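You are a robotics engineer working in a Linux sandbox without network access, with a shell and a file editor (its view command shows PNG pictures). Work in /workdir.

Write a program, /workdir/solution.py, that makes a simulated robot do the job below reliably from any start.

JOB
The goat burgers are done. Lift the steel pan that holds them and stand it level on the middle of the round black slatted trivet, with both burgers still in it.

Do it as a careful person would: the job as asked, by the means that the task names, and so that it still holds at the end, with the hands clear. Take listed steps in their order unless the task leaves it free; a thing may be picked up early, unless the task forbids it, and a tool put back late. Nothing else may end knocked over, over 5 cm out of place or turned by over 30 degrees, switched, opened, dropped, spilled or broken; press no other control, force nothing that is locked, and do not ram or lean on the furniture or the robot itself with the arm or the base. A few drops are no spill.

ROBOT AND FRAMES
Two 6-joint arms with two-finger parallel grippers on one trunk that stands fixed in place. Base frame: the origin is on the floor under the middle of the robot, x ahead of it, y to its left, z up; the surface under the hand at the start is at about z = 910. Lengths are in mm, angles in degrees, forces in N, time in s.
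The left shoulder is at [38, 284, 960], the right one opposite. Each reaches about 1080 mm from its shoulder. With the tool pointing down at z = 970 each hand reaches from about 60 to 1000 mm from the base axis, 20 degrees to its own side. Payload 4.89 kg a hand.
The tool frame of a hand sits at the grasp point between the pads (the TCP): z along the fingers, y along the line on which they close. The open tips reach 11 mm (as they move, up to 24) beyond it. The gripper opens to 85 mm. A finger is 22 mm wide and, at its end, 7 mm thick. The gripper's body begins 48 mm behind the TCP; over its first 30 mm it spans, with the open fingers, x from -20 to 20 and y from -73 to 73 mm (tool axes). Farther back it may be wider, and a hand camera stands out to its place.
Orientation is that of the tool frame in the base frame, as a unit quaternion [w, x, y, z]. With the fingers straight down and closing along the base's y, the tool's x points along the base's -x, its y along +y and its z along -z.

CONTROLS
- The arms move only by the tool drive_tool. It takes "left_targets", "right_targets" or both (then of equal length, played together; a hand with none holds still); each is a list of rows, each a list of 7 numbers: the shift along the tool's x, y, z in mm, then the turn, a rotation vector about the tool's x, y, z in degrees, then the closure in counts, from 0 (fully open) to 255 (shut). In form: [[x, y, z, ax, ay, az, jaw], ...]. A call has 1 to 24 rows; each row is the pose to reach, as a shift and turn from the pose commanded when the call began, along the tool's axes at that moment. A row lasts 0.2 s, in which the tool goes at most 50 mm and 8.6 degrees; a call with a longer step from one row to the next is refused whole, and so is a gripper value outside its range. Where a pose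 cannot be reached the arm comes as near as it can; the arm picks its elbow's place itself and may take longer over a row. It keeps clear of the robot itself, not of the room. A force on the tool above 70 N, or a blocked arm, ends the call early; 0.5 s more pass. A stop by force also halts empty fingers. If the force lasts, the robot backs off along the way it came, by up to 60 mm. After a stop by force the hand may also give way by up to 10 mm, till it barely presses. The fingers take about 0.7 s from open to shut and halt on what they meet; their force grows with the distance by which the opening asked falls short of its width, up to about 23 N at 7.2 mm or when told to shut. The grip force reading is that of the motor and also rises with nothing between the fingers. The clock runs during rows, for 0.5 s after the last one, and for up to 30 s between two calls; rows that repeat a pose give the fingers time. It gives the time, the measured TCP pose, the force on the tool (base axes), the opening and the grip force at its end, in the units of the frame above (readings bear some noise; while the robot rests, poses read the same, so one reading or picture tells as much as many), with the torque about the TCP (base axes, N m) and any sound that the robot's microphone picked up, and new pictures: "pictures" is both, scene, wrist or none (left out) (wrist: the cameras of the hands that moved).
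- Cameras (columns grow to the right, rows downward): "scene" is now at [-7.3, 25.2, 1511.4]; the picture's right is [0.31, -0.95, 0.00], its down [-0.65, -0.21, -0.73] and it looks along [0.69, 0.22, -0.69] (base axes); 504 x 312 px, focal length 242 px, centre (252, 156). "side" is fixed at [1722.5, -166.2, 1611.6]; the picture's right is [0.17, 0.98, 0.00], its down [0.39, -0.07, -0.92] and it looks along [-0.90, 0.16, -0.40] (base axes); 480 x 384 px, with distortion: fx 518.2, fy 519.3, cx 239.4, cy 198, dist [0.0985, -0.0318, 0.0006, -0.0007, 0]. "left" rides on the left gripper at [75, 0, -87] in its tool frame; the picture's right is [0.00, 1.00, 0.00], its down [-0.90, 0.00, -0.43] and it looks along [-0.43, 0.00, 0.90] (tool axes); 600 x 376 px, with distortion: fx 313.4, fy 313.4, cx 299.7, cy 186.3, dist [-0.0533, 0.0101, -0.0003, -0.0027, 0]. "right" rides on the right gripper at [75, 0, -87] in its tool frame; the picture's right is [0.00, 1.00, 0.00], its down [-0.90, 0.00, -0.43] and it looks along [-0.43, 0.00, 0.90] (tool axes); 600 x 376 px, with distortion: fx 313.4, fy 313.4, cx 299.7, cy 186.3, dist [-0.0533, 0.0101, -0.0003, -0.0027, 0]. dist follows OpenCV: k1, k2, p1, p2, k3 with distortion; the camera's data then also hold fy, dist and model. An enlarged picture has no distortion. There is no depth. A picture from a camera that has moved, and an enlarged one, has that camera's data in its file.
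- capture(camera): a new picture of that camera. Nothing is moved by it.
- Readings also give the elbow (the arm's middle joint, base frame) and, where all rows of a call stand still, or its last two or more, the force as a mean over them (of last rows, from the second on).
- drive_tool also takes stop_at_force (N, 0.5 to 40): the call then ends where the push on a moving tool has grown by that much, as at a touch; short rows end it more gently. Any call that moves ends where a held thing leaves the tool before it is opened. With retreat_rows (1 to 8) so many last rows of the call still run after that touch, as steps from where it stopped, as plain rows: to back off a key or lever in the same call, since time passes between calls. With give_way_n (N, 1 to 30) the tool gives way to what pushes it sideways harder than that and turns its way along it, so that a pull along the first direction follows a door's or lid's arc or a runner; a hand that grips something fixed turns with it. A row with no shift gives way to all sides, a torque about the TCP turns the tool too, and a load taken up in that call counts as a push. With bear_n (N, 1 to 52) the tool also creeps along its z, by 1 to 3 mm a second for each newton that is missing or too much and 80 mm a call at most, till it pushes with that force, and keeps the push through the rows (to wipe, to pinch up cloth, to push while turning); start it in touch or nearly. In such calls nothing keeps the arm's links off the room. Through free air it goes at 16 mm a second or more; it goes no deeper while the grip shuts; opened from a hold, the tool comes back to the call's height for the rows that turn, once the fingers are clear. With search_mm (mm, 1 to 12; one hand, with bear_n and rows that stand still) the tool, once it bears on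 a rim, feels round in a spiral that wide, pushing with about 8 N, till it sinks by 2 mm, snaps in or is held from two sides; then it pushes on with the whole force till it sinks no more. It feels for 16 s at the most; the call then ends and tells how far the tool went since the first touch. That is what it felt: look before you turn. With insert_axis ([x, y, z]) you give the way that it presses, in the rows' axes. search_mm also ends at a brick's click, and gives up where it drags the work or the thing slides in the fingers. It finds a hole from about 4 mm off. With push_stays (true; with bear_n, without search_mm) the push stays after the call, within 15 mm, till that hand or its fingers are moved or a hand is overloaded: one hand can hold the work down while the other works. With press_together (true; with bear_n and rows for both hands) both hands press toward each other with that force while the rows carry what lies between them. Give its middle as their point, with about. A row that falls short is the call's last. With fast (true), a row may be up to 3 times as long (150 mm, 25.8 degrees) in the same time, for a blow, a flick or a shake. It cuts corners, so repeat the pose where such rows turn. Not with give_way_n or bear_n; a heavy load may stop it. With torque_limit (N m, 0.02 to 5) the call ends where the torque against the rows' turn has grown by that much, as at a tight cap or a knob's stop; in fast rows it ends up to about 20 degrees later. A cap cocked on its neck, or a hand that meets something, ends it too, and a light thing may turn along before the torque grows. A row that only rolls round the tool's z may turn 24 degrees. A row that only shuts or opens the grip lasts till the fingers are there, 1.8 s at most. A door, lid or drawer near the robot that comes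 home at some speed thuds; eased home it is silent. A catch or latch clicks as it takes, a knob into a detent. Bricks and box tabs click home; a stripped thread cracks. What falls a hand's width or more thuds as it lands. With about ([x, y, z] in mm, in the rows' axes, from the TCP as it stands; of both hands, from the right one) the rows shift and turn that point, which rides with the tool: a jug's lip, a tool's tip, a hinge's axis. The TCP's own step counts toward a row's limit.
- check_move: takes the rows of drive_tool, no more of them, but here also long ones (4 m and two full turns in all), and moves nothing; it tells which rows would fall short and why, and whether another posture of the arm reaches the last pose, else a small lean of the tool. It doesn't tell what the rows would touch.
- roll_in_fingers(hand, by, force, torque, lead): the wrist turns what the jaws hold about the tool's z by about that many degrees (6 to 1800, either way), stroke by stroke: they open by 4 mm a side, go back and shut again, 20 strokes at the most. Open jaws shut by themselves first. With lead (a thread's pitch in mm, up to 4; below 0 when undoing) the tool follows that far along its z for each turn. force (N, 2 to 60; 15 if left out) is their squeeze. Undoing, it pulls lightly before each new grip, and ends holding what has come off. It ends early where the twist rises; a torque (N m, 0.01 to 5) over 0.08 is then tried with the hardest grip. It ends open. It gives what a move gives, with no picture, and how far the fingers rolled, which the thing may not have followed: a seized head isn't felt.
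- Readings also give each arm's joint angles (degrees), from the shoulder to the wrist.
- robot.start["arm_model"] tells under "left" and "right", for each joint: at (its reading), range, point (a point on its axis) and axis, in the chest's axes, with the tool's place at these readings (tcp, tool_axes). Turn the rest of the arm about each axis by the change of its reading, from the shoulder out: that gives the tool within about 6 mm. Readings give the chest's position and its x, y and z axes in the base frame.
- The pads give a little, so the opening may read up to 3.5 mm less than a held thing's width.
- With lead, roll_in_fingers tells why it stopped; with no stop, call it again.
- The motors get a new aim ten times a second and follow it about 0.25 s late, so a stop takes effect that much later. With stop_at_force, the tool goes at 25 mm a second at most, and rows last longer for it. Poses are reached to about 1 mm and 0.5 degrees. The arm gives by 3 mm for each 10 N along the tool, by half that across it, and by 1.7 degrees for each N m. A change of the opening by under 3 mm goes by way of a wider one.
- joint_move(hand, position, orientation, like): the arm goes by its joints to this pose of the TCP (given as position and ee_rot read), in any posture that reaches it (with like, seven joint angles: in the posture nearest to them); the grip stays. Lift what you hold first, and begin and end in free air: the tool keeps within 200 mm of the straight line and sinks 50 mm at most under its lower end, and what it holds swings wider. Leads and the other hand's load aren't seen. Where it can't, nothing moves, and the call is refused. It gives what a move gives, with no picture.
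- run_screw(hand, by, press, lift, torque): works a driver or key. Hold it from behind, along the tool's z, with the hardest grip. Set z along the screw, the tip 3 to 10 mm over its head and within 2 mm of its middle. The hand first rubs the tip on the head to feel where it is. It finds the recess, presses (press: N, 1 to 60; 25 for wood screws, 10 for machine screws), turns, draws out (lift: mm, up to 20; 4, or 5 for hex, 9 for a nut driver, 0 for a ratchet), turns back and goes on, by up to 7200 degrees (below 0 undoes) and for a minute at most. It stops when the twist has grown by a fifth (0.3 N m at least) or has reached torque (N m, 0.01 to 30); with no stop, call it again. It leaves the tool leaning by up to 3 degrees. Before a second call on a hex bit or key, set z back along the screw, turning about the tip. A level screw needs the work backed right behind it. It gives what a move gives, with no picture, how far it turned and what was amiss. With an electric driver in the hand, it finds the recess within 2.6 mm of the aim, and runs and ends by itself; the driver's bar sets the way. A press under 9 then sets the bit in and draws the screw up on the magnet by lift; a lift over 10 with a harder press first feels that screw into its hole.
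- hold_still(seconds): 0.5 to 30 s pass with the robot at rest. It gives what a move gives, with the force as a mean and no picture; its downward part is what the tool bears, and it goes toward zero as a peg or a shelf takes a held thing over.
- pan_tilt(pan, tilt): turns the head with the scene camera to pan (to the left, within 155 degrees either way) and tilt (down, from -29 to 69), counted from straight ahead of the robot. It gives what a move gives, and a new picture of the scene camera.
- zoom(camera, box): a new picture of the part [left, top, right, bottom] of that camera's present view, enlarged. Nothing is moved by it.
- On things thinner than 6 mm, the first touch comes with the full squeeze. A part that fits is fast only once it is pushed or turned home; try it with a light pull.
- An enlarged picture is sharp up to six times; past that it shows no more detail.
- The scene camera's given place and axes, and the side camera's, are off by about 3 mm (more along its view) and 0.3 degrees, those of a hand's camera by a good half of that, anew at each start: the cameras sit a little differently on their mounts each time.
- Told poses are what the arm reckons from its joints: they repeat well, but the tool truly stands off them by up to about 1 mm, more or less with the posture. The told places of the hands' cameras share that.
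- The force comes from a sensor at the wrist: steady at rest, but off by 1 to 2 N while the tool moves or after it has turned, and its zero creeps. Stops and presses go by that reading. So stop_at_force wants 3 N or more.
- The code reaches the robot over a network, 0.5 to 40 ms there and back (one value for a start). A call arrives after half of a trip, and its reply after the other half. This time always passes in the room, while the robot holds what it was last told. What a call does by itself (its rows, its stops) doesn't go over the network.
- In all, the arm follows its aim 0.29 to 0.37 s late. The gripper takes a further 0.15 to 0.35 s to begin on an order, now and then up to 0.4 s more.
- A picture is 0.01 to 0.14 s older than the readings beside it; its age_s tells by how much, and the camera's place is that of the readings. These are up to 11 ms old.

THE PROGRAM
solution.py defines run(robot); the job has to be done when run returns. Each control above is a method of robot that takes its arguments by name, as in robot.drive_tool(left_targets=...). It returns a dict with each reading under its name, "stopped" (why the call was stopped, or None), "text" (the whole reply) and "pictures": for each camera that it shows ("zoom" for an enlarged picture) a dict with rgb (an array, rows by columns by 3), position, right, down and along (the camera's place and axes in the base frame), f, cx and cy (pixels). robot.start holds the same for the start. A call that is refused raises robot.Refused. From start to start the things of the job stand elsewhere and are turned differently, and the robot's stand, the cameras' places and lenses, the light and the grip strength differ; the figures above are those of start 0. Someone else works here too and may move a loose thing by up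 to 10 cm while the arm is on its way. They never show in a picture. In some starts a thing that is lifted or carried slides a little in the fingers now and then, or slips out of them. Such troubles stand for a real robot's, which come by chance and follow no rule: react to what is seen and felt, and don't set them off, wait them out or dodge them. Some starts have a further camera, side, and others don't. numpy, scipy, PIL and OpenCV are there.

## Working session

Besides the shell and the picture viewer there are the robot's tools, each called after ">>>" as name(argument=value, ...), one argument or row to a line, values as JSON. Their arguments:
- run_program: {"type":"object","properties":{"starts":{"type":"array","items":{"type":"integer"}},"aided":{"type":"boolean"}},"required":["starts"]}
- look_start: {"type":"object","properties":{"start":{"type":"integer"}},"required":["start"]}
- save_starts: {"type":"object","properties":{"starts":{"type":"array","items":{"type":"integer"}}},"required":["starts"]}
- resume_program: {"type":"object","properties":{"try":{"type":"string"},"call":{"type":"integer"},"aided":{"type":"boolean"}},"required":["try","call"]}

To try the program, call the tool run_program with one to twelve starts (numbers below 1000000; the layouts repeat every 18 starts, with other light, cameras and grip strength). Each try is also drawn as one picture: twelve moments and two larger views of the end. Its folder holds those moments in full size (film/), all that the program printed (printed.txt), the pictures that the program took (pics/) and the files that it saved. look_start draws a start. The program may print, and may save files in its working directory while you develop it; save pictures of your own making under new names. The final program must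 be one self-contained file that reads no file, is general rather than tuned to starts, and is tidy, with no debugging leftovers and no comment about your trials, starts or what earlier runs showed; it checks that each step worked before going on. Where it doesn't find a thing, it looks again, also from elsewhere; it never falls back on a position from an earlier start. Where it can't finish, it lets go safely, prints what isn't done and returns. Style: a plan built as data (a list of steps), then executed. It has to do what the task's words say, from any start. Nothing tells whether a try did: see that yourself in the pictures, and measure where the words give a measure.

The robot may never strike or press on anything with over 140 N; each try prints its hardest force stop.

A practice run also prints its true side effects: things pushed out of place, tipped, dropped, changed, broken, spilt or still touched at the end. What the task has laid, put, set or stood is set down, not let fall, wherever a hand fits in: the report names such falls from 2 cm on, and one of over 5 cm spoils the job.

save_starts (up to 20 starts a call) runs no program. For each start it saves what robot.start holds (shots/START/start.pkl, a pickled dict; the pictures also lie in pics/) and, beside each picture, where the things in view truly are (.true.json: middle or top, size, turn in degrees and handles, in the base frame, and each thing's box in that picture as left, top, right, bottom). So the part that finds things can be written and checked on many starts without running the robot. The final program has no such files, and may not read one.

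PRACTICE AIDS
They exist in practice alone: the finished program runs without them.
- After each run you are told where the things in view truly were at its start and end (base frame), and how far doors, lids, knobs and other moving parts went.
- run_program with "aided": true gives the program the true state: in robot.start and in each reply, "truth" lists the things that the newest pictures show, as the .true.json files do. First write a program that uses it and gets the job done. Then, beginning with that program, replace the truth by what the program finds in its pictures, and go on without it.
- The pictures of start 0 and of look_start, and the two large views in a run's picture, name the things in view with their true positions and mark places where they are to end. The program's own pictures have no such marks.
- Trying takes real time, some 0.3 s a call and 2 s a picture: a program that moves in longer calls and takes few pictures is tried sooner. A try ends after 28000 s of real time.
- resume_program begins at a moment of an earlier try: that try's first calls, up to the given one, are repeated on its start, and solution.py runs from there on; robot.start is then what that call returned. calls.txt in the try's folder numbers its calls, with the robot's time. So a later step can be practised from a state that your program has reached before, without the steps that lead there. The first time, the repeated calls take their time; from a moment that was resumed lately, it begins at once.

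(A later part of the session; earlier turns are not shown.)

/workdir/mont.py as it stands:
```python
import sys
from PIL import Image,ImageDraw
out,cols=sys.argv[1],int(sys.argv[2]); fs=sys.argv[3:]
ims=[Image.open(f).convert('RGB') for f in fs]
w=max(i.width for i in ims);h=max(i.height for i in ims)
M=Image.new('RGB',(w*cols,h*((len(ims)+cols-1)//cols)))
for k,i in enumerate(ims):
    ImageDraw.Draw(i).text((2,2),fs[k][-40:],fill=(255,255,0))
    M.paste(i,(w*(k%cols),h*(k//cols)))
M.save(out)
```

>>> run_program(
  starts=[1,2,3,4,5,7,8,10,13,15],
  aided=true,
)

```text
start 1: the program ran to its end; ended at 36 s after 17 calls; force stops 0; side effects: none; picture: runs/005_start1/film.png
truly, at the start (base frame, mm): saute pan middle [543.0, 280.0, 1045.0], turned 137.0 degrees; trivet top [597.0, -297.0, 928.0], turned -136.0 degrees; induction hob plus key middle [438.0, 137.0, 971.0], slid to -0.0 (shut 0.0, open 2.0); induction hob minus key middle [438.0, 187.0, 971.0], slid to -0.0 (shut 0.0, open 2.0); induction hob power key middle [438.0, 87.0, 971.0], slid to -0.0 (shut 0.0, open 2.0); goat burger middle [629.0, 245.0, 991.0]; goat burger middle [651.0, 154.0, 991.0]; induction hob middle [596.0, 192.0, 940.0], turned 90.0 degrees; lid middle [885.0, 112.0, 1157.0], turned 85.0 degrees
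truly, at the end (base frame, mm): saute pan middle [566.0, -179.0, 1002.0], turned 105.0 degrees; trivet top [597.0, -297.0, 928.0], turned -136.0 degrees; goat burger middle [590.0, -343.0, 948.0]; trivet middle [597.0, -297.0, 919.0], turned -136.0 degrees; goat burger middle [620.0, -254.0, 948.0]; induction hob plug middle [850.0, -313.0, 978.0], turned -180.0 degrees; induction hob cord middle [806.0, -118.0, 917.0]; induction hob middle [596.0, 192.0, 940.0], turned 90.0 degrees; utensil drawer middle [584.0, -80.0, 779.0], slid to 0.0 (shut 0.0, open 420.0); lid middle [885.0, 112.0, 1157.0], turned 85.0 degrees; oil bottle middle [885.0, 112.0, 1036.0], turned 85.0 degrees
truly, parts that move: induction hob plus key slides from 0 (shut) to 2 (open) mm: -0 at the start, -0 to -0 on the way, -0 at the end; induction hob minus key slides from 0 (shut) to 2 (open) mm: -0 at the start, -0 to -0 on the way, -0 at the end; induction hob power key slides from 0 (shut) to 2 (open) mm: -0 at the start, -0 to -0 on the way, -0 at the end; cutlery drawer slides from 0 (shut) to 420 (open) mm: 0 at the start, 0 to 0 on the way, 0 at the end; utensil drawer slides from 0 (shut) to 420 (open) mm: 0 at the start, 0 to 0 on the way, 0 at the end

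start 2: the program ran to its end; ended at 30 s after 17 calls; force stops 0; side effects: none; picture: runs/005_start2/film.png
truly, at the start (base frame, mm): saute pan middle [543.0, 280.0, 1045.0], turned 137.0 degrees; trivet top [518.0, -112.0, 928.0], turned 37.0 degrees; induction hob minus key middle [438.0, 187.0, 971.0], slid to -0.0 (shut 0.0, open 2.0); induction hob plus key middle [438.0, 137.0, 971.0], slid to -0.0 (shut 0.0, open 2.0); induction hob power key middle [438.0, 87.0, 971.0], slid to -0.0 (shut 0.0, open 2.0); goat burger middle [629.0, 245.0, 991.0]; goat burger middle [651.0, 154.0, 991.0]; induction hob middle [596.0, 192.0, 940.0], turned 90.0 degrees; trivet middle [518.0, -112.0, 919.0], turned 37.0 degrees
truly, at the end (base frame, mm): saute pan middle [487.0, 7.0, 1002.0], turned 105.0 degrees; trivet top [518.0, -112.0, 928.0], turned 37.0 degrees; induction hob power key middle [438.0, 87.0, 971.0], slid to -0.0 (shut 0.0, open 2.0); induction hob plus key middle [438.0, 137.0, 971.0], slid to -0.0 (shut 0.0, open 2.0); induction hob minus key middle [438.0, 187.0, 971.0], slid to -0.0 (shut 0.0, open 2.0); goat burger middle [511.0, -157.0, 948.0]; trivet middle [518.0, -112.0, 919.0], turned 37.0 degrees; goat burger middle [541.0, -68.0, 948.0]; induction hob middle [596.0, 192.0, 940.0], turned 90.0 degrees; induction hob plug middle [850.0, -313.0, 978.0], turned -180.0 degrees; induction hob cord middle [806.0, -118.0, 917.0]; utensil drawer middle [584.0, -80.0, 779.0], slid to 0.0 (shut 0.0, open 420.0); lid middle [885.0, 112.0, 1157.0], turned 85.0 degrees; oil bottle middle [885.0, 112.0, 1036.0], turned 85.0 degrees
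truly, parts that move: induction hob minus key slides from 0 (shut) to 2 (open) mm: -0 at the start, -0 to -0 on the way, -0 at the end; induction hob plus key slides from 0 (shut) to 2 (open) mm: -0 at the start, -0 to -0 on the way, -0 at the end; induction hob power key slides from 0 (shut) to 2 (open) mm: -0 at the start, -0 to -0 on the way, -0 at the end; utensil drawer slides from 0 (shut) to 420 (open) mm: 0 at the start, 0 to 0 on the way, 0 at the end; cutlery drawer slides from 0 (shut) to 420 (open) mm: 0 at the start, 0 to 0 on the way, 0 at the end

start 3: the program ran to its end; ended at 34 s after 17 calls; force stops 0; side effects: none; picture: runs/005_start3/film.png
truly, at the start (base frame, mm): saute pan middle [493.0, 280.0, 1045.0], turned 137.0 degrees; trivet top [545.0, -249.0, 928.0], turned -95.0 degrees; induction hob plus key middle [388.0, 137.0, 971.0], slid to -0.0 (shut 0.0, open 2.0); induction hob minus key middle [388.0, 187.0, 971.0], slid to -0.0 (shut 0.0, open 2.0); induction hob power key middle [388.0, 87.0, 971.0], slid to -0.0 (shut 0.0, open 2.0); goat burger middle [579.0, 245.0, 991.0]; goat burger middle [601.0, 154.0, 991.0]; induction hob middle [546.0, 192.0, 940.0], turned 90.0 degrees; trivet middle [545.0, -249.0, 919.0], turned -95.0 degrees
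truly, at the end (base frame, mm): saute pan middle [514.0, -130.0, 1002.0], turned 105.0 degrees; trivet top [545.0, -249.0, 928.0], turned -95.0 degrees; goat burger middle [537.0, -294.0, 948.0]; induction hob power key middle [388.0, 87.0, 971.0], slid to -0.0 (shut 0.0, open 2.0); trivet middle [545.0, -249.0, 919.0], turned -95.0 degrees; goat burger middle [568.0, -205.0, 948.0]; induction hob plus key middle [388.0, 137.0, 971.0], slid to -0.0 (shut 0.0, open 2.0); induction hob plug middle [800.0, -313.0, 978.0], turned -180.0 degrees; induction hob minus key middle [388.0, 187.0, 971.0], slid to -0.0 (shut 0.0, open 2.0); induction hob middle [546.0, 192.0, 940.0], turned 90.0 degrees; induction hob cord middle [756.0, -118.0, 917.0]; utensil drawer middle [534.0, -80.0, 779.0], slid to 0.0 (shut 0.0, open 420.0); lid middle [835.0, 112.0, 1157.0], turned 85.0 degrees; oil bottle middle [835.0, 112.0, 1036.0], turned 85.0 degrees
truly, parts that move: induction hob plus key slides from 0 (shut) to 2 (open) mm: -0 at the start, -0 to -0 on the way, -0 at the end; induction hob minus key slides from 0 (shut) to 2 (open) mm: -0 at the start, -0 to -0 on the way, -0 at the end; induction hob power key slides from 0 (shut) to 2 (open) mm: -0 at the start, -0 to -0 on the way, -0 at the end; cutlery drawer slides from 0 (shut) to 420 (open) mm: 0 at the start, 0 to 0 on the way, 0 at the end; utensil drawer slides from 0 (shut) to 420 (open) mm: 0 at the start, 0 to 0 on the way, 0 at the end

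start 4: the program ran to its end; ended at 33 s after 17 calls; force stops 0; side effects: none; picture: runs/005_start4/film.png
truly, at the start (base frame, mm): saute pan middle [593.0, 280.0, 1045.0], turned 137.0 degrees; trivet top [582.0, -159.0, 928.0], turned 51.0 degrees; induction hob minus key middle [488.0, 187.0, 971.0], slid to -0.0 (shut 0.0, open 2.0); induction hob plus key middle [488.0, 137.0, 971.0], slid to -0.0 (shut 0.0, open 2.0); goat burger middle [679.0, 245.0, 991.0]; induction hob power key middle [488.0, 87.0, 971.0], slid to -0.0 (shut 0.0, open 2.0); induction hob middle [646.0, 192.0, 940.0], turned 90.0 degrees; goat burger middle [701.0, 154.0, 991.0]; trivet middle [582.0, -159.0, 919.0], turned 51.0 degrees; dip spoon middle [726.0, 476.0, 949.0], turned -138.0 degrees
truly, at the end (base frame, mm): saute pan middle [551.0, -40.0, 1002.0], turned 105.0 degrees; trivet top [582.0, -159.0, 928.0], turned 51.0 degrees; induction hob power key middle [488.0, 87.0, 971.0], slid to -0.0 (shut 0.0, open 2.0); induction hob plus key middle [488.0, 137.0, 971.0], slid to -0.0 (shut 0.0, open 2.0); goat burger middle [576.0, -205.0, 948.0]; induction hob minus key middle [488.0, 187.0, 971.0], slid to -0.0 (shut 0.0, open 2.0); trivet middle [582.0, -159.0, 919.0], turned 51.0 degrees; goat burger middle [606.0, -116.0, 948.0]; induction hob middle [646.0, 192.0, 940.0], turned 90.0 degrees; induction hob plug middle [900.0, -313.0, 978.0], turned -180.0 degrees; induction hob cord middle [856.0, -118.0, 917.0]; utensil drawer middle [634.0, -80.0, 779.0], slid to 0.0 (shut 0.0, open 420.0); lid middle [935.0, 112.0, 1157.0], turned 85.0 degrees; oil bottle middle [935.0, 112.0, 1036.0], turned 85.0 degrees
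truly, parts that move: induction hob minus key slides from 0 (shut) to 2 (open) mm: -0 at the start, -0 to -0 on the way, -0 at the end; induction hob plus key slides from 0 (shut) to 2 (open) mm: -0 at the start, -0 to -0 on the way, -0 at the end; induction hob power key slides from 0 (shut) to 2 (open) mm: -0 at the start, -0 to -0 on the way, -0 at the end; utensil drawer slides from 0 (shut) to 420 (open) mm: 0 at the start, 0 to 0 on the way, 0 at the end; cutlery drawer slides from 0 (shut) to 420 (open) mm: 0 at the start, 0 to 0 on the way, 0 at the end

start 5: the program ran to its end; ended at 31 s after 17 calls; force stops 0; side effects: none; picture: runs/005_start5/film.png
truly, at the start (base frame, mm): saute pan middle [543.0, 230.0, 1045.0], turned 137.0 degrees; trivet top [544.0, -168.0, 928.0], turned 53.0 degrees; induction hob minus key middle [438.0, 137.0, 971.0], slid to -0.0 (shut 0.0, open 2.0); induction hob plus key middle [438.0, 87.0, 971.0], slid to -0.0 (shut 0.0, open 2.0); induction hob power key middle [438.0, 37.0, 971.0], slid to -0.0 (shut 0.0, open 2.0); goat burger middle [629.0, 196.0, 991.0]; trivet middle [544.0, -168.0, 919.0], turned 53.0 degrees; induction hob middle [596.0, 142.0, 940.0], turned 90.0 degrees; goat burger middle [651.0, 104.0, 991.0]
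truly, at the end (base frame, mm): saute pan middle [513.0, -49.0, 1002.0], turned 105.0 degrees; trivet top [544.0, -168.0, 928.0], turned 53.0 degrees; induction hob power key middle [438.0, 37.0, 971.0], slid to -0.0 (shut 0.0, open 2.0); induction hob plus key middle [438.0, 87.0, 971.0], slid to -0.0 (shut 0.0, open 2.0); goat burger middle [537.0, -213.0, 948.0]; induction hob minus key middle [438.0, 137.0, 971.0], slid to -0.0 (shut 0.0, open 2.0); trivet middle [544.0, -168.0, 919.0], turned 53.0 degrees; goat burger middle [568.0, -124.0, 948.0]; induction hob middle [596.0, 142.0, 940.0], turned 90.0 degrees; induction hob plug middle [850.0, -363.0, 978.0], turned -180.0 degrees; induction hob cord middle [806.0, -167.0, 917.0]; lid middle [885.0, 62.0, 1157.0], turned 85.0 degrees; utensil drawer middle [584.0, -130.0, 779.0], slid to 0.0 (shut 0.0, open 420.0); oil bottle middle [885.0, 62.0, 1036.0], turned 85.0 degrees
truly, parts that move: induction hob minus key slides from 0 (shut) to 2 (open) mm: -0 at the start, -0 to -0 on the way, -0 at the end; induction hob plus key slides from 0 (shut) to 2 (open) mm: -0 at the start, -0 to -0 on the way, -0 at the end; induction hob power key slides from 0 (shut) to 2 (open) mm: -0 at the start, -0 to -0 on the way, -0 at the end; utensil drawer slides from 0 (shut) to 420 (open) mm: 0 at the start, 0 to 0 on the way, 0 at the end; cutlery drawer slides from 0 (shut) to 420 (open) mm: 0 at the start, 0 to 0 on the way, 0 at the end

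start 7: the program ran to its end; ended at 32 s after 17 calls; force stops 0; side effects: none; picture: runs/005_start7/film.png
truly, at the start (base frame, mm): saute pan middle [543.0, 230.0, 1045.0], turned 137.0 degrees; trivet top [459.0, -190.0, 928.0], turned -39.0 degrees; induction hob minus key middle [438.0, 137.0, 971.0], slid to -0.0 (shut 0.0, open 2.0); induction hob plus key middle [438.0, 87.0, 971.0], slid to -0.0 (shut 0.0, open 2.0); induction hob power key middle [438.0, 37.0, 971.0], slid to -0.0 (shut 0.0, open 2.0); trivet middle [459.0, -190.0, 919.0], turned -39.0 degrees; goat burger middle [629.0, 195.0, 991.0]; induction hob middle [596.0, 142.0, 940.0], turned 90.0 degrees; goat burger middle [651.0, 104.0, 991.0]
truly, at the end (base frame, mm): saute pan middle [428.0, -71.0, 1002.0], turned 105.0 degrees; trivet top [459.0, -190.0, 928.0], turned -39.0 degrees; induction hob power key middle [438.0, 37.0, 971.0], slid to -0.0 (shut 0.0, open 2.0); induction hob plus key middle [438.0, 87.0, 971.0], slid to -0.0 (shut 0.0, open 2.0); goat burger middle [452.0, -235.0, 948.0]; induction hob minus key middle [438.0, 137.0, 971.0], slid to -0.0 (shut 0.0, open 2.0); trivet middle [459.0, -190.0, 919.0], turned -39.0 degrees; goat burger middle [483.0, -146.0, 948.0]; induction hob middle [596.0, 142.0, 940.0], turned 90.0 degrees; induction hob plug middle [850.0, -363.0, 978.0], turned -180.0 degrees; induction hob cord middle [806.0, -168.0, 917.0]; utensil drawer middle [584.0, -130.0, 779.0], slid to 0.0 (shut 0.0, open 420.0)
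truly, parts that move: induction hob minus key slides from 0 (shut) to 2 (open) mm: -0 at the start, -0 to -0 on the way, -0 at the end; induction hob plus key slides from 0 (shut) to 2 (open) mm: -0 at the start, -0 to -0 on the way, -0 at the end; induction hob power key slides from 0 (shut) to 2 (open) mm: -0 at the start, -0 to -0 on the way, -0 at the end; cutlery drawer slides from 0 (shut) to 420 (open) mm: 0 at the start, 0 to 0 on the way, 0 at the end; utensil drawer slides from 0 (shut) to 420 (open) mm: 0 at the start, 0 to 0 on the way, 0 at the end

start 8: the program ran to its end; ended at 30 s after 17 calls; force stops 0; side effects: none; picture: runs/005_start8/film.png
truly, at the start (base frame, mm): saute pan middle [593.0, 330.0, 1045.0], turned 137.0 degrees; trivet top [647.0, -80.0, 928.0], turned 70.0 degrees; induction hob minus key middle [488.0, 237.0, 971.0], slid to -0.0 (shut 0.0, open 2.0); induction hob power key middle [488.0, 137.0, 971.0], slid to -0.0 (shut 0.0, open 2.0); trivet middle [647.0, -80.0, 919.0], turned 70.0 degrees; induction hob plus key middle [488.0, 187.0, 971.0], slid to -0.0 (shut 0.0, open 2.0); goat burger middle [679.0, 295.0, 991.0]; induction hob middle [646.0, 242.0, 940.0], turned 90.0 degrees; goat burger middle [701.0, 204.0, 991.0]
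truly, at the end (base frame, mm): saute pan middle [616.0, 39.0, 1002.0], turned 105.0 degrees; trivet top [647.0, -80.0, 928.0], turned 70.0 degrees; induction hob power key middle [488.0, 137.0, 971.0], slid to -0.0 (shut 0.0, open 2.0); goat burger middle [640.0, -125.0, 948.0]; induction hob plus key middle [488.0, 187.0, 971.0], slid to -0.0 (shut 0.0, open 2.0); induction hob middle [646.0, 242.0, 940.0], turned 90.0 degrees; trivet middle [647.0, -80.0, 919.0], turned 70.0 degrees; goat burger middle [670.0, -36.0, 948.0]; induction hob plug middle [900.0, -263.0, 978.0], turned -180.0 degrees; induction hob cord middle [856.0, -68.0, 917.0]; lid middle [935.0, 162.0, 1157.0], turned 85.0 degrees; oil bottle middle [935.0, 162.0, 1036.0], turned 85.0 degrees; utensil drawer middle [634.0, -30.0, 779.0], slid to 0.0 (shut 0.0, open 420.0); pepper mill middle [1040.0, -40.0, 1000.0], turned 90.0 degrees
truly, parts that move: induction hob minus key slides from 0 (shut) to 2 (open) mm: -0 at the start, -0 to -0 on the way, -0 at the end; induction hob power key slides from 0 (shut) to 2 (open) mm: -0 at the start, -0 to -0 on the way, -0 at the end; induction hob plus key slides from 0 (shut) to 2 (open) mm: -0 at the start, -0 to -0 on the way, -0 at the end; utensil drawer slides from 0 (shut) to 420 (open) mm: 0 at the start, 0 to 0 on the way, 0 at the end; cutlery drawer slides from 0 (shut) to 420 (open) mm: 0 at the start, 0 to 0 on the way, 0 at the end

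start 10: the program ran to its end; ended at 33 s after 17 calls; force stops 0; side effects: none; picture: runs/005_start10/film.png
truly, at the start (base frame, mm): saute pan middle [493.0, 230.0, 1045.0], turned 137.0 degrees; trivet top [438.0, -221.0, 928.0], turned -149.0 degrees; induction hob minus key middle [388.0, 137.0, 971.0], slid to -0.0 (shut 0.0, open 2.0); trivet middle [438.0, -221.0, 919.0], turned -149.0 degrees; induction hob plus key middle [388.0, 87.0, 971.0], slid to -0.0 (shut 0.0, open 2.0); induction hob power key middle [388.0, 37.0, 971.0], slid to -0.0 (shut 0.0, open 2.0); goat burger middle [579.0, 195.0, 991.0]; goat burger middle [601.0, 104.0, 991.0]; induction hob plug middle [800.0, -363.0, 978.0], turned -180.0 degrees; induction hob middle [546.0, 142.0, 940.0], turned 90.0 degrees; induction hob cord middle [756.0, -168.0, 917.0]
truly, at the end (base frame, mm): saute pan middle [407.0, -102.0, 1002.0], turned 105.0 degrees; trivet top [438.0, -221.0, 928.0], turned -149.0 degrees; induction hob power key middle [388.0, 37.0, 971.0], slid to -0.0 (shut 0.0, open 2.0); goat burger middle [431.0, -267.0, 948.0]; induction hob plus key middle [388.0, 87.0, 971.0], slid to -0.0 (shut 0.0, open 2.0); induction hob minus key middle [388.0, 137.0, 971.0], slid to -0.0 (shut 0.0, open 2.0); trivet middle [438.0, -221.0, 919.0], turned -149.0 degrees; goat burger middle [462.0, -177.0, 948.0]; induction hob middle [546.0, 142.0, 940.0], turned 90.0 degrees; induction hob plug middle [800.0, -363.0, 978.0], turned -180.0 degrees; induction hob cord middle [756.0, -168.0, 917.0]; utensil drawer middle [534.0, -130.0, 779.0], slid to 0.0 (shut 0.0, open 420.0)
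truly, parts that move: induction hob minus key slides from 0 (shut) to 2 (open) mm: -0 at the start, -0 to -0 on the way, -0 at the end; induction hob plus key slides from 0 (shut) to 2 (open) mm: -0 at the start, -0 to -0 on the way, -0 at the end; induction hob power key slides from 0 (shut) to 2 (open) mm: -0 at the start, -0 to -0 on the way, -0 at the end; utensil drawer slides from 0 (shut) to 420 (open) mm: 0 at the start, 0 to 0 on the way, 0 at the end; cutlery drawer slides from 0 (shut) to 420 (open) mm: 0 at the start, 0 to 0 on the way, 0 at the end

start 13: the program ran to its end; ended at 29 s after 17 calls; force stops 0; side effects: none; picture: runs/005_start13/film.png
truly, at the start (base frame, mm): saute pan middle [493.0, 330.0, 1045.0], turned 137.0 degrees; trivet top [492.0, -54.0, 928.0], turned 70.0 degrees; induction hob minus key middle [388.0, 237.0, 971.0], slid to -0.0 (shut 0.0, open 2.0); induction hob plus key middle [388.0, 187.0, 971.0], slid to -0.0 (shut 0.0, open 2.0); induction hob power key middle [388.0, 137.0, 971.0], slid to -0.0 (shut 0.0, open 2.0); goat burger middle [579.0, 295.0, 991.0]; goat burger middle [601.0, 204.0, 991.0]; induction hob middle [546.0, 242.0, 940.0], turned 90.0 degrees; trivet middle [492.0, -54.0, 919.0], turned 70.0 degrees; lid middle [835.0, 162.0, 1157.0], turned 85.0 degrees
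truly, at the end (base frame, mm): saute pan middle [461.0, 72.0, 1002.0], turned 107.0 degrees; trivet top [492.0, -54.0, 928.0], turned 70.0 degrees; induction hob power key middle [388.0, 137.0, 971.0], slid to -0.0 (shut 0.0, open 2.0); induction hob plus key middle [388.0, 187.0, 971.0], slid to -0.0 (shut 0.0, open 2.0); induction hob minus key middle [388.0, 237.0, 971.0], slid to -0.0 (shut 0.0, open 2.0); goat burger middle [489.0, -93.0, 948.0]; induction hob middle [546.0, 242.0, 940.0], turned 90.0 degrees; trivet middle [492.0, -54.0, 919.0], turned 70.0 degrees; goat burger middle [515.0, -2.0, 948.0]; induction hob plug middle [800.0, -263.0, 978.0], turned -180.0 degrees; induction hob cord middle [756.0, -68.0, 917.0]; lid middle [835.0, 162.0, 1157.0], turned 85.0 degrees; utensil drawer middle [534.0, -30.0, 779.0], slid to 0.0 (shut 0.0, open 420.0); oil bottle middle [835.0, 162.0, 1036.0], turned 85.0 degrees
truly, parts that move: induction hob minus key slides from 0 (shut) to 2 (open) mm: -0 at the start, -0 to -0 on the way, -0 at the end; induction hob plus key slides from 0 (shut) to 2 (open) mm: -0 at the start, -0 to -0 on the way, -0 at the end; induction hob power key slides from 0 (shut) to 2 (open) mm: -0 at the start, -0 to -0 on the way, -0 at the end; utensil drawer slides from 0 (shut) to 420 (open) mm: 0 at the start, 0 to 0 on the way, 0 at the end; cutlery drawer slides from 0 (shut) to 420 (open) mm: 0 at the start, 0 to 0 on the way, 0 at the end

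start 15: the program ran to its end; ended at 33 s after 17 calls; force stops 0; side effects: none; picture: runs/005_start15/film.png
truly, at the start (base frame, mm): saute pan middle [543.0, 280.0, 1045.0], turned 137.0 degrees; trivet top [620.0, -288.0, 928.0], turned -149.0 degrees; induction hob plus key middle [438.0, 137.0, 971.0], slid to -0.0 (shut 0.0, open 2.0); induction hob power key middle [438.0, 87.0, 971.0], slid to -0.0 (shut 0.0, open 2.0); induction hob minus key middle [438.0, 187.0, 971.0], slid to -0.0 (shut 0.0, open 2.0); goat burger middle [651.0, 154.0, 991.0]; induction hob middle [596.0, 192.0, 940.0], turned 90.0 degrees; goat burger middle [629.0, 245.0, 991.0]
truly, at the end (base frame, mm): saute pan middle [590.0, -170.0, 1002.0], turned 105.0 degrees; trivet top [620.0, -288.0, 928.0], turned -149.0 degrees; goat burger middle [614.0, -334.0, 948.0]; trivet middle [620.0, -288.0, 919.0], turned -149.0 degrees; goat burger middle [644.0, -245.0, 948.0]; induction hob plug middle [850.0, -313.0, 978.0], turned -180.0 degrees; induction hob power key middle [438.0, 87.0, 971.0], slid to -0.0 (shut 0.0, open 2.0); induction hob plus key middle [438.0, 137.0, 971.0], slid to -0.0 (shut 0.0, open 2.0); induction hob cord middle [806.0, -118.0, 917.0]; induction hob middle [596.0, 192.0, 940.0], turned 90.0 degrees; lid middle [885.0, 112.0, 1157.0], turned 85.0 degrees; utensil drawer middle [584.0, -80.0, 779.0], slid to 0.0 (shut 0.0, open 420.0); oil bottle middle [885.0, 112.0, 1036.0], turned 85.0 degrees
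truly, parts that move: induction hob plus key slides from 0 (shut) to 2 (open) mm: -0 at the start, -0 to -0 on the way, -0 at the end; induction hob power key slides from 0 (shut) to 2 (open) mm: -0 at the start, -0 to -0 on the way, -0 at the end; induction hob minus key slides from 0 (shut) to 2 (open) mm: -0 at the start, -0 to -0 on the way, -0 at the end; cutlery drawer slides from 0 (shut) to 420 (open) mm: 0 at the start, 0 to 0 on the way, 0 at the end; utensil drawer slides from 0 (shut) to 420 (open) mm: 0 at the start, 0 to 0 on the way, 0 at the end
```

```bash
cd /workdir; for d in runs/005_start*; do echo $d $(grep KNOW $d/log.txt | tail -7 | awk '{print $7 $8}'); done; grep -h '^{' runs/005_start8/log.txt | cut -c1-1200; grep -h -e '|' -e 'stopped [^N]' runs/005_start*/log.txt | grep -v allow | cut -c1-200| sort | uniq -c | head -14;  grep -v -e allow -e err runs/005_start13/log.txt | tail -42 | sed -E 's/\[[^]]*\]$//; s/\] \[[^]]*\] F/] F/'
```

```text
runs/005_start1 0[995.0, 0[996.0, 0[996.0, 0[996.0, 0[996.0, 0[953.0, 0[928.0,
runs/005_start10 0[996.0, 0[995.0, 0[996.0, 0[995.0, 0[995.0, 0[952.0, 0[928.0,
runs/005_start13 0[995.0, 4[968.0, 5[962.0, 5[962.0, 5[962.0, 5[924.0, 0[928.0,
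runs/005_start15 0[995.0, 0[995.0, 1[993.0, 1[993.0, 1[992.0, 1[950.0, 0[928.0,
runs/005_start2 0[995.0, 0[995.0, 0[996.0, 0[995.0, 0[995.0, 0[952.0, 0[928.0,
runs/005_start3 0[995.0, 0[995.0, 0[994.0, 1[994.0, 1[994.0, 1[950.0, 0[928.0,
runs/005_start4 0[995.0, 0[995.0, 0[995.0, 0[995.0, 0[994.0, 0[952.0, 0[928.0,
runs/005_start5 0[995.0, 0[995.0, 0[995.0, 0[995.0, 0[994.0, 0[952.0, 0[928.0,
runs/005_start7 0[995.0, 0[995.0, 0[995.0, 0[996.0, 0[996.0, 0[952.0, 0[928.0,
runs/005_start8 0[995.0, 0[995.0, 0[995.0, 0[995.0, 0[994.0, 0[952.0, 0[928.0,
{'stopped': None, 'text': 'right hand would fall short: row 2 (row 2: joint 3 at its end (1 is at the shoulder); short by 252.0 mm and 0.0 degrees; no clear posture reaches the last pose from here)', 'right hand would fall short': 'row 2 (row 2: joint 3 at its end (1 is at the shoulder); short by 252.0 mm and 0.0 degrees; no clear posture reaches the last pose from here)', 'pictures': {}}
{'stopped': None, 'text': 'every row is in reach', 'every row is in reach': '', 'pictures': {}}
      1     | stopped in row 10 (left hand): the force on the tool changed by as much as was asked; the commanded pose now lies on the row's line, as far along as the tool got
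      6     | stopped in row 11 (left hand): the force on the tool changed by as much as was asked; the commanded pose now lies on the row's line, as far along as the tool got
      2     | stopped in row 11 (right hand): the force on the tool changed by as much as was asked; the commanded pose now lies on the row's line, as far along as the tool got
      1     | stopped in row 3 (right hand): the force on the tool changed by as much as was asked; the commanded pose now lies on the row's line, as far along as the tool got
      1 go t 24.9 stopped stopped in row 3 (right hand): the force on the tool changed by as much as was asked; the commanded pose now lies on the row's line, as far along as the tool got
      1 go t 26.0 stopped stopped in row 10 (left hand): the force on the tool changed by as much as was asked; the commanded pose now lies on the row's line, as far along as the tool got
      1 go t 26.2 stopped stopped in row 11 (left hand): the force on the tool changed by as much as was asked; the commanded pose now lies on the row's line, as far along as the tool got
      1 go t 27.4 stopped stopped in row 11 (left hand): the force on the tool changed by as much as was asked; the commanded pose now lies on the row's line, as far along as the tool got
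      1 go t 27.7 stopped stopped in row 11 (right hand): the force on the tool changed by as much as was asked; the commanded pose now lies on the row's line, as far along as the tool got
      1 go t 28.6 stopped stopped in row 11 (left hand): the force on the tool changed by as much as was asked; the commanded pose now lies on the row's line, as far along as the tool got
      1 go t 28.8 stopped stopped in row 11 (left hand): the force on the tool changed by as much as was asked; the commanded pose now lies on the row's line, as far along as the tool got
      1 go t 29.1 stopped stopped in row 11 (left hand): the force on the tool changed by as much as was asked; the commanded pose now lies on the row's line, as far along as the tool got
      1 go t 29.8 stopped stopped in row 11 (right hand): the force on the tool changed by as much as was asked; the commanded pose now lies on the row's line, as far along as the tool got
      1 go t 31.6 stopped stopped in row 11 (left hand): the force on the tool changed by as much as was asked; the commanded pose now lies on the row's line, as far along as the tool got
go t 9.4 stopped None
    left [432.9, 386.2, 1050.2] F [-0.1, 0.0, -0.3] M [0.0, -0.01, 0.0] gap 72.5 0.1 
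    right [675.5, 160.0, 1037.1] F [-0.7, 0.2, -0.4] M [-0.01, -0.09, -0.06] gap 42.0 0.0 
  KNOW around [493.0, 330.0, 1045.0] 137.0 0 [971.0, 1120.0] 
grip t 11.3 stopped None
    left [432.9, 386.3, 1050.3] F [-1.8, 0.5, 2.0] M [-0.1, 0.19, -0.13] gap 24.5 37.3 
    right [675.5, 159.7, 1037.3] F [0.4, -2.6, -0.6] M [0.3, -0.14, 0.65] gap 5.5 37.2 
go t 13.4 stopped None
    left [433.2, 387.2, 1075.0] F [0.2, 2.0, -8.1] M [-0.06, -0.05, -0.02] gap 24.5 37.8 
    right [675.3, 159.8, 1061.7] F [-0.8, -2.5, -9.4] M [0.25, -0.04, 0.64] gap 5.5 36.7 
  KNOW lift [493.0, 332.0, 1070.0] 137.0 0 [995.0, 1145.0] 
go t 15.6 stopped None
    left [431.8, 330.6, 1075.3] F [2.3, -0.3, -6.9] M [0.13, -0.13, 0.46] gap 24.5 37.0 
    right [638.8, 73.4, 1064.2] F [-1.4, 3.7, 3.5] M [0.13, 0.08, -0.04] gap 2.8 33.7 
  KNOW carry1 [485.0, 270.0, 1063.0] 131.0 4 [968.0, 1158.0] 
go t 17.7 stopped None
    left [432.8, 271.7, 1074.5] F [4.9, -4.9, -9.1] M [0.26, 0.13, 0.53] gap 24.5 37.2 
    right [601.4, -11.5, 1058.0] F [-3.4, 4.3, -0.1] M [0.15, 0.25, 0.01] gap 2.8 33.4 
  KNOW carry2 [477.0, 204.0, 1061.0] 122.0 5 [962.0, 1161.0] 
go t 19.8 stopped None
    left [435.5, 209.2, 1074.5] F [4.1, -4.6, -9.0] M [0.06, 0.16, 0.52] gap 24.5 37.1 
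    right [562.8, -95.0, 1058.0] F [-2.3, 2.9, -1.2] M [0.24, 0.29, 0.03] gap 2.8 33.5 
  KNOW carry3 [470.0, 136.0, 1061.0] 114.0 5 [962.0, 1159.0] 
go t 21.9 stopped None
    left [439.9, 143.3, 1074.5] F [3.3, -5.6, -9.7] M [0.16, 0.17, 0.41] gap 24.5 38.1 
    right [523.9, -175.6, 1058.6] F [-1.2, 4.7, -0.4] M [0.2, 0.35, 0.03] gap 2.8 33.6 
  KNOW carry4 [463.0, 66.0, 1061.0] 106.0 5 [962.0, 1160.0] 
go t 23.8 stopped None
    left [439.7, 143.4, 1032.6] F [2.3, -3.8, -6.9] M [0.07, 0.12, 0.3] gap 24.5 38.2 
    right [523.7, -175.9, 1019.7] F [-1.7, 3.8, 3.6] M [0.27, 0.34, 0.08] gap 2.8 33.4 
  KNOW low [463.0, 66.0, 1020.0] 106.0 5 [924.0, 1116.0] 
go t 24.9 stopped stopped in row 3 (right hand): the force on the tool changed by as much as was asked; the commanded pose now lies on the row's line, as far along as the tool got
    left [439.7, 144.0, 1030.5] F [1.0, -2.2, -6.8] M [0.16, -0.02, 0.05] gap 24.5 37.9 
    right [523.9, -175.7, 1020.0] F [0.7, 5.3, 0.9] M [0.08, 0.07, -0.06] gap 2.8 32.7 
    | stopped in row 3 (right hand): the force on the tool changed by as much as was asked; the commanded pose now lies on the row's line, as far along as the tool got
grip t 26.9 stopped None
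    left [439.4, 143.9, 1030.4] F [-0.2, 0.6, -0.2] M [-0.09, -0.05, 0.01] gap 62.0 0.0 
    right [523.7, -175.8, 1019.9] F [0.4, 0.2, 0.7] M [-0.04, 0.09, -0.02] gap 38.8 0.1 
go t 29.1 stopped None
    left [439.0, 144.3, 1180.4] F [0.4, 0.2, -0.3] M [-0.03, 0.05, 0.0] gap 62.0 0.1 
    right [524.8, -176.0, 1169.7] F [0.4, 0.1, -0.7] M [0.0, 0.0, -0.02] gap 38.8 0.1 
  KNOW end [461.0, 72.0, 1002.0] 107.0 0 [928.0, 1077.0] 
```

```bash
cd /workdir; ls runs/005_start13/pics/*.png | xargs -n1 basename | tr '\n' ' '; cd runs/005_start13/pics; python ../../../mont.py ../../../m1.png 3 $(ls *.png | tail -13 | sed -n '2p;4,5p;8,10p')
```

```text
000_left.png 000_right.png 000_scene.png 000_side.png 001_scene.png 002_left.png 002_right.png 002_scene.png 005_left.png 005_right.png 005_scene.png 006_left.png 006_right.png 006_scene.png 007_left.png 007_right.png 007_scene.png 009_left.png 009_right.png 009_scene.png 010_scene.png 011_scene.png 012_scene.png 013_scene.png 014_left.png 014_right.png 014_scene.png 017_left.png 017_right.png 017_scene.png 
```

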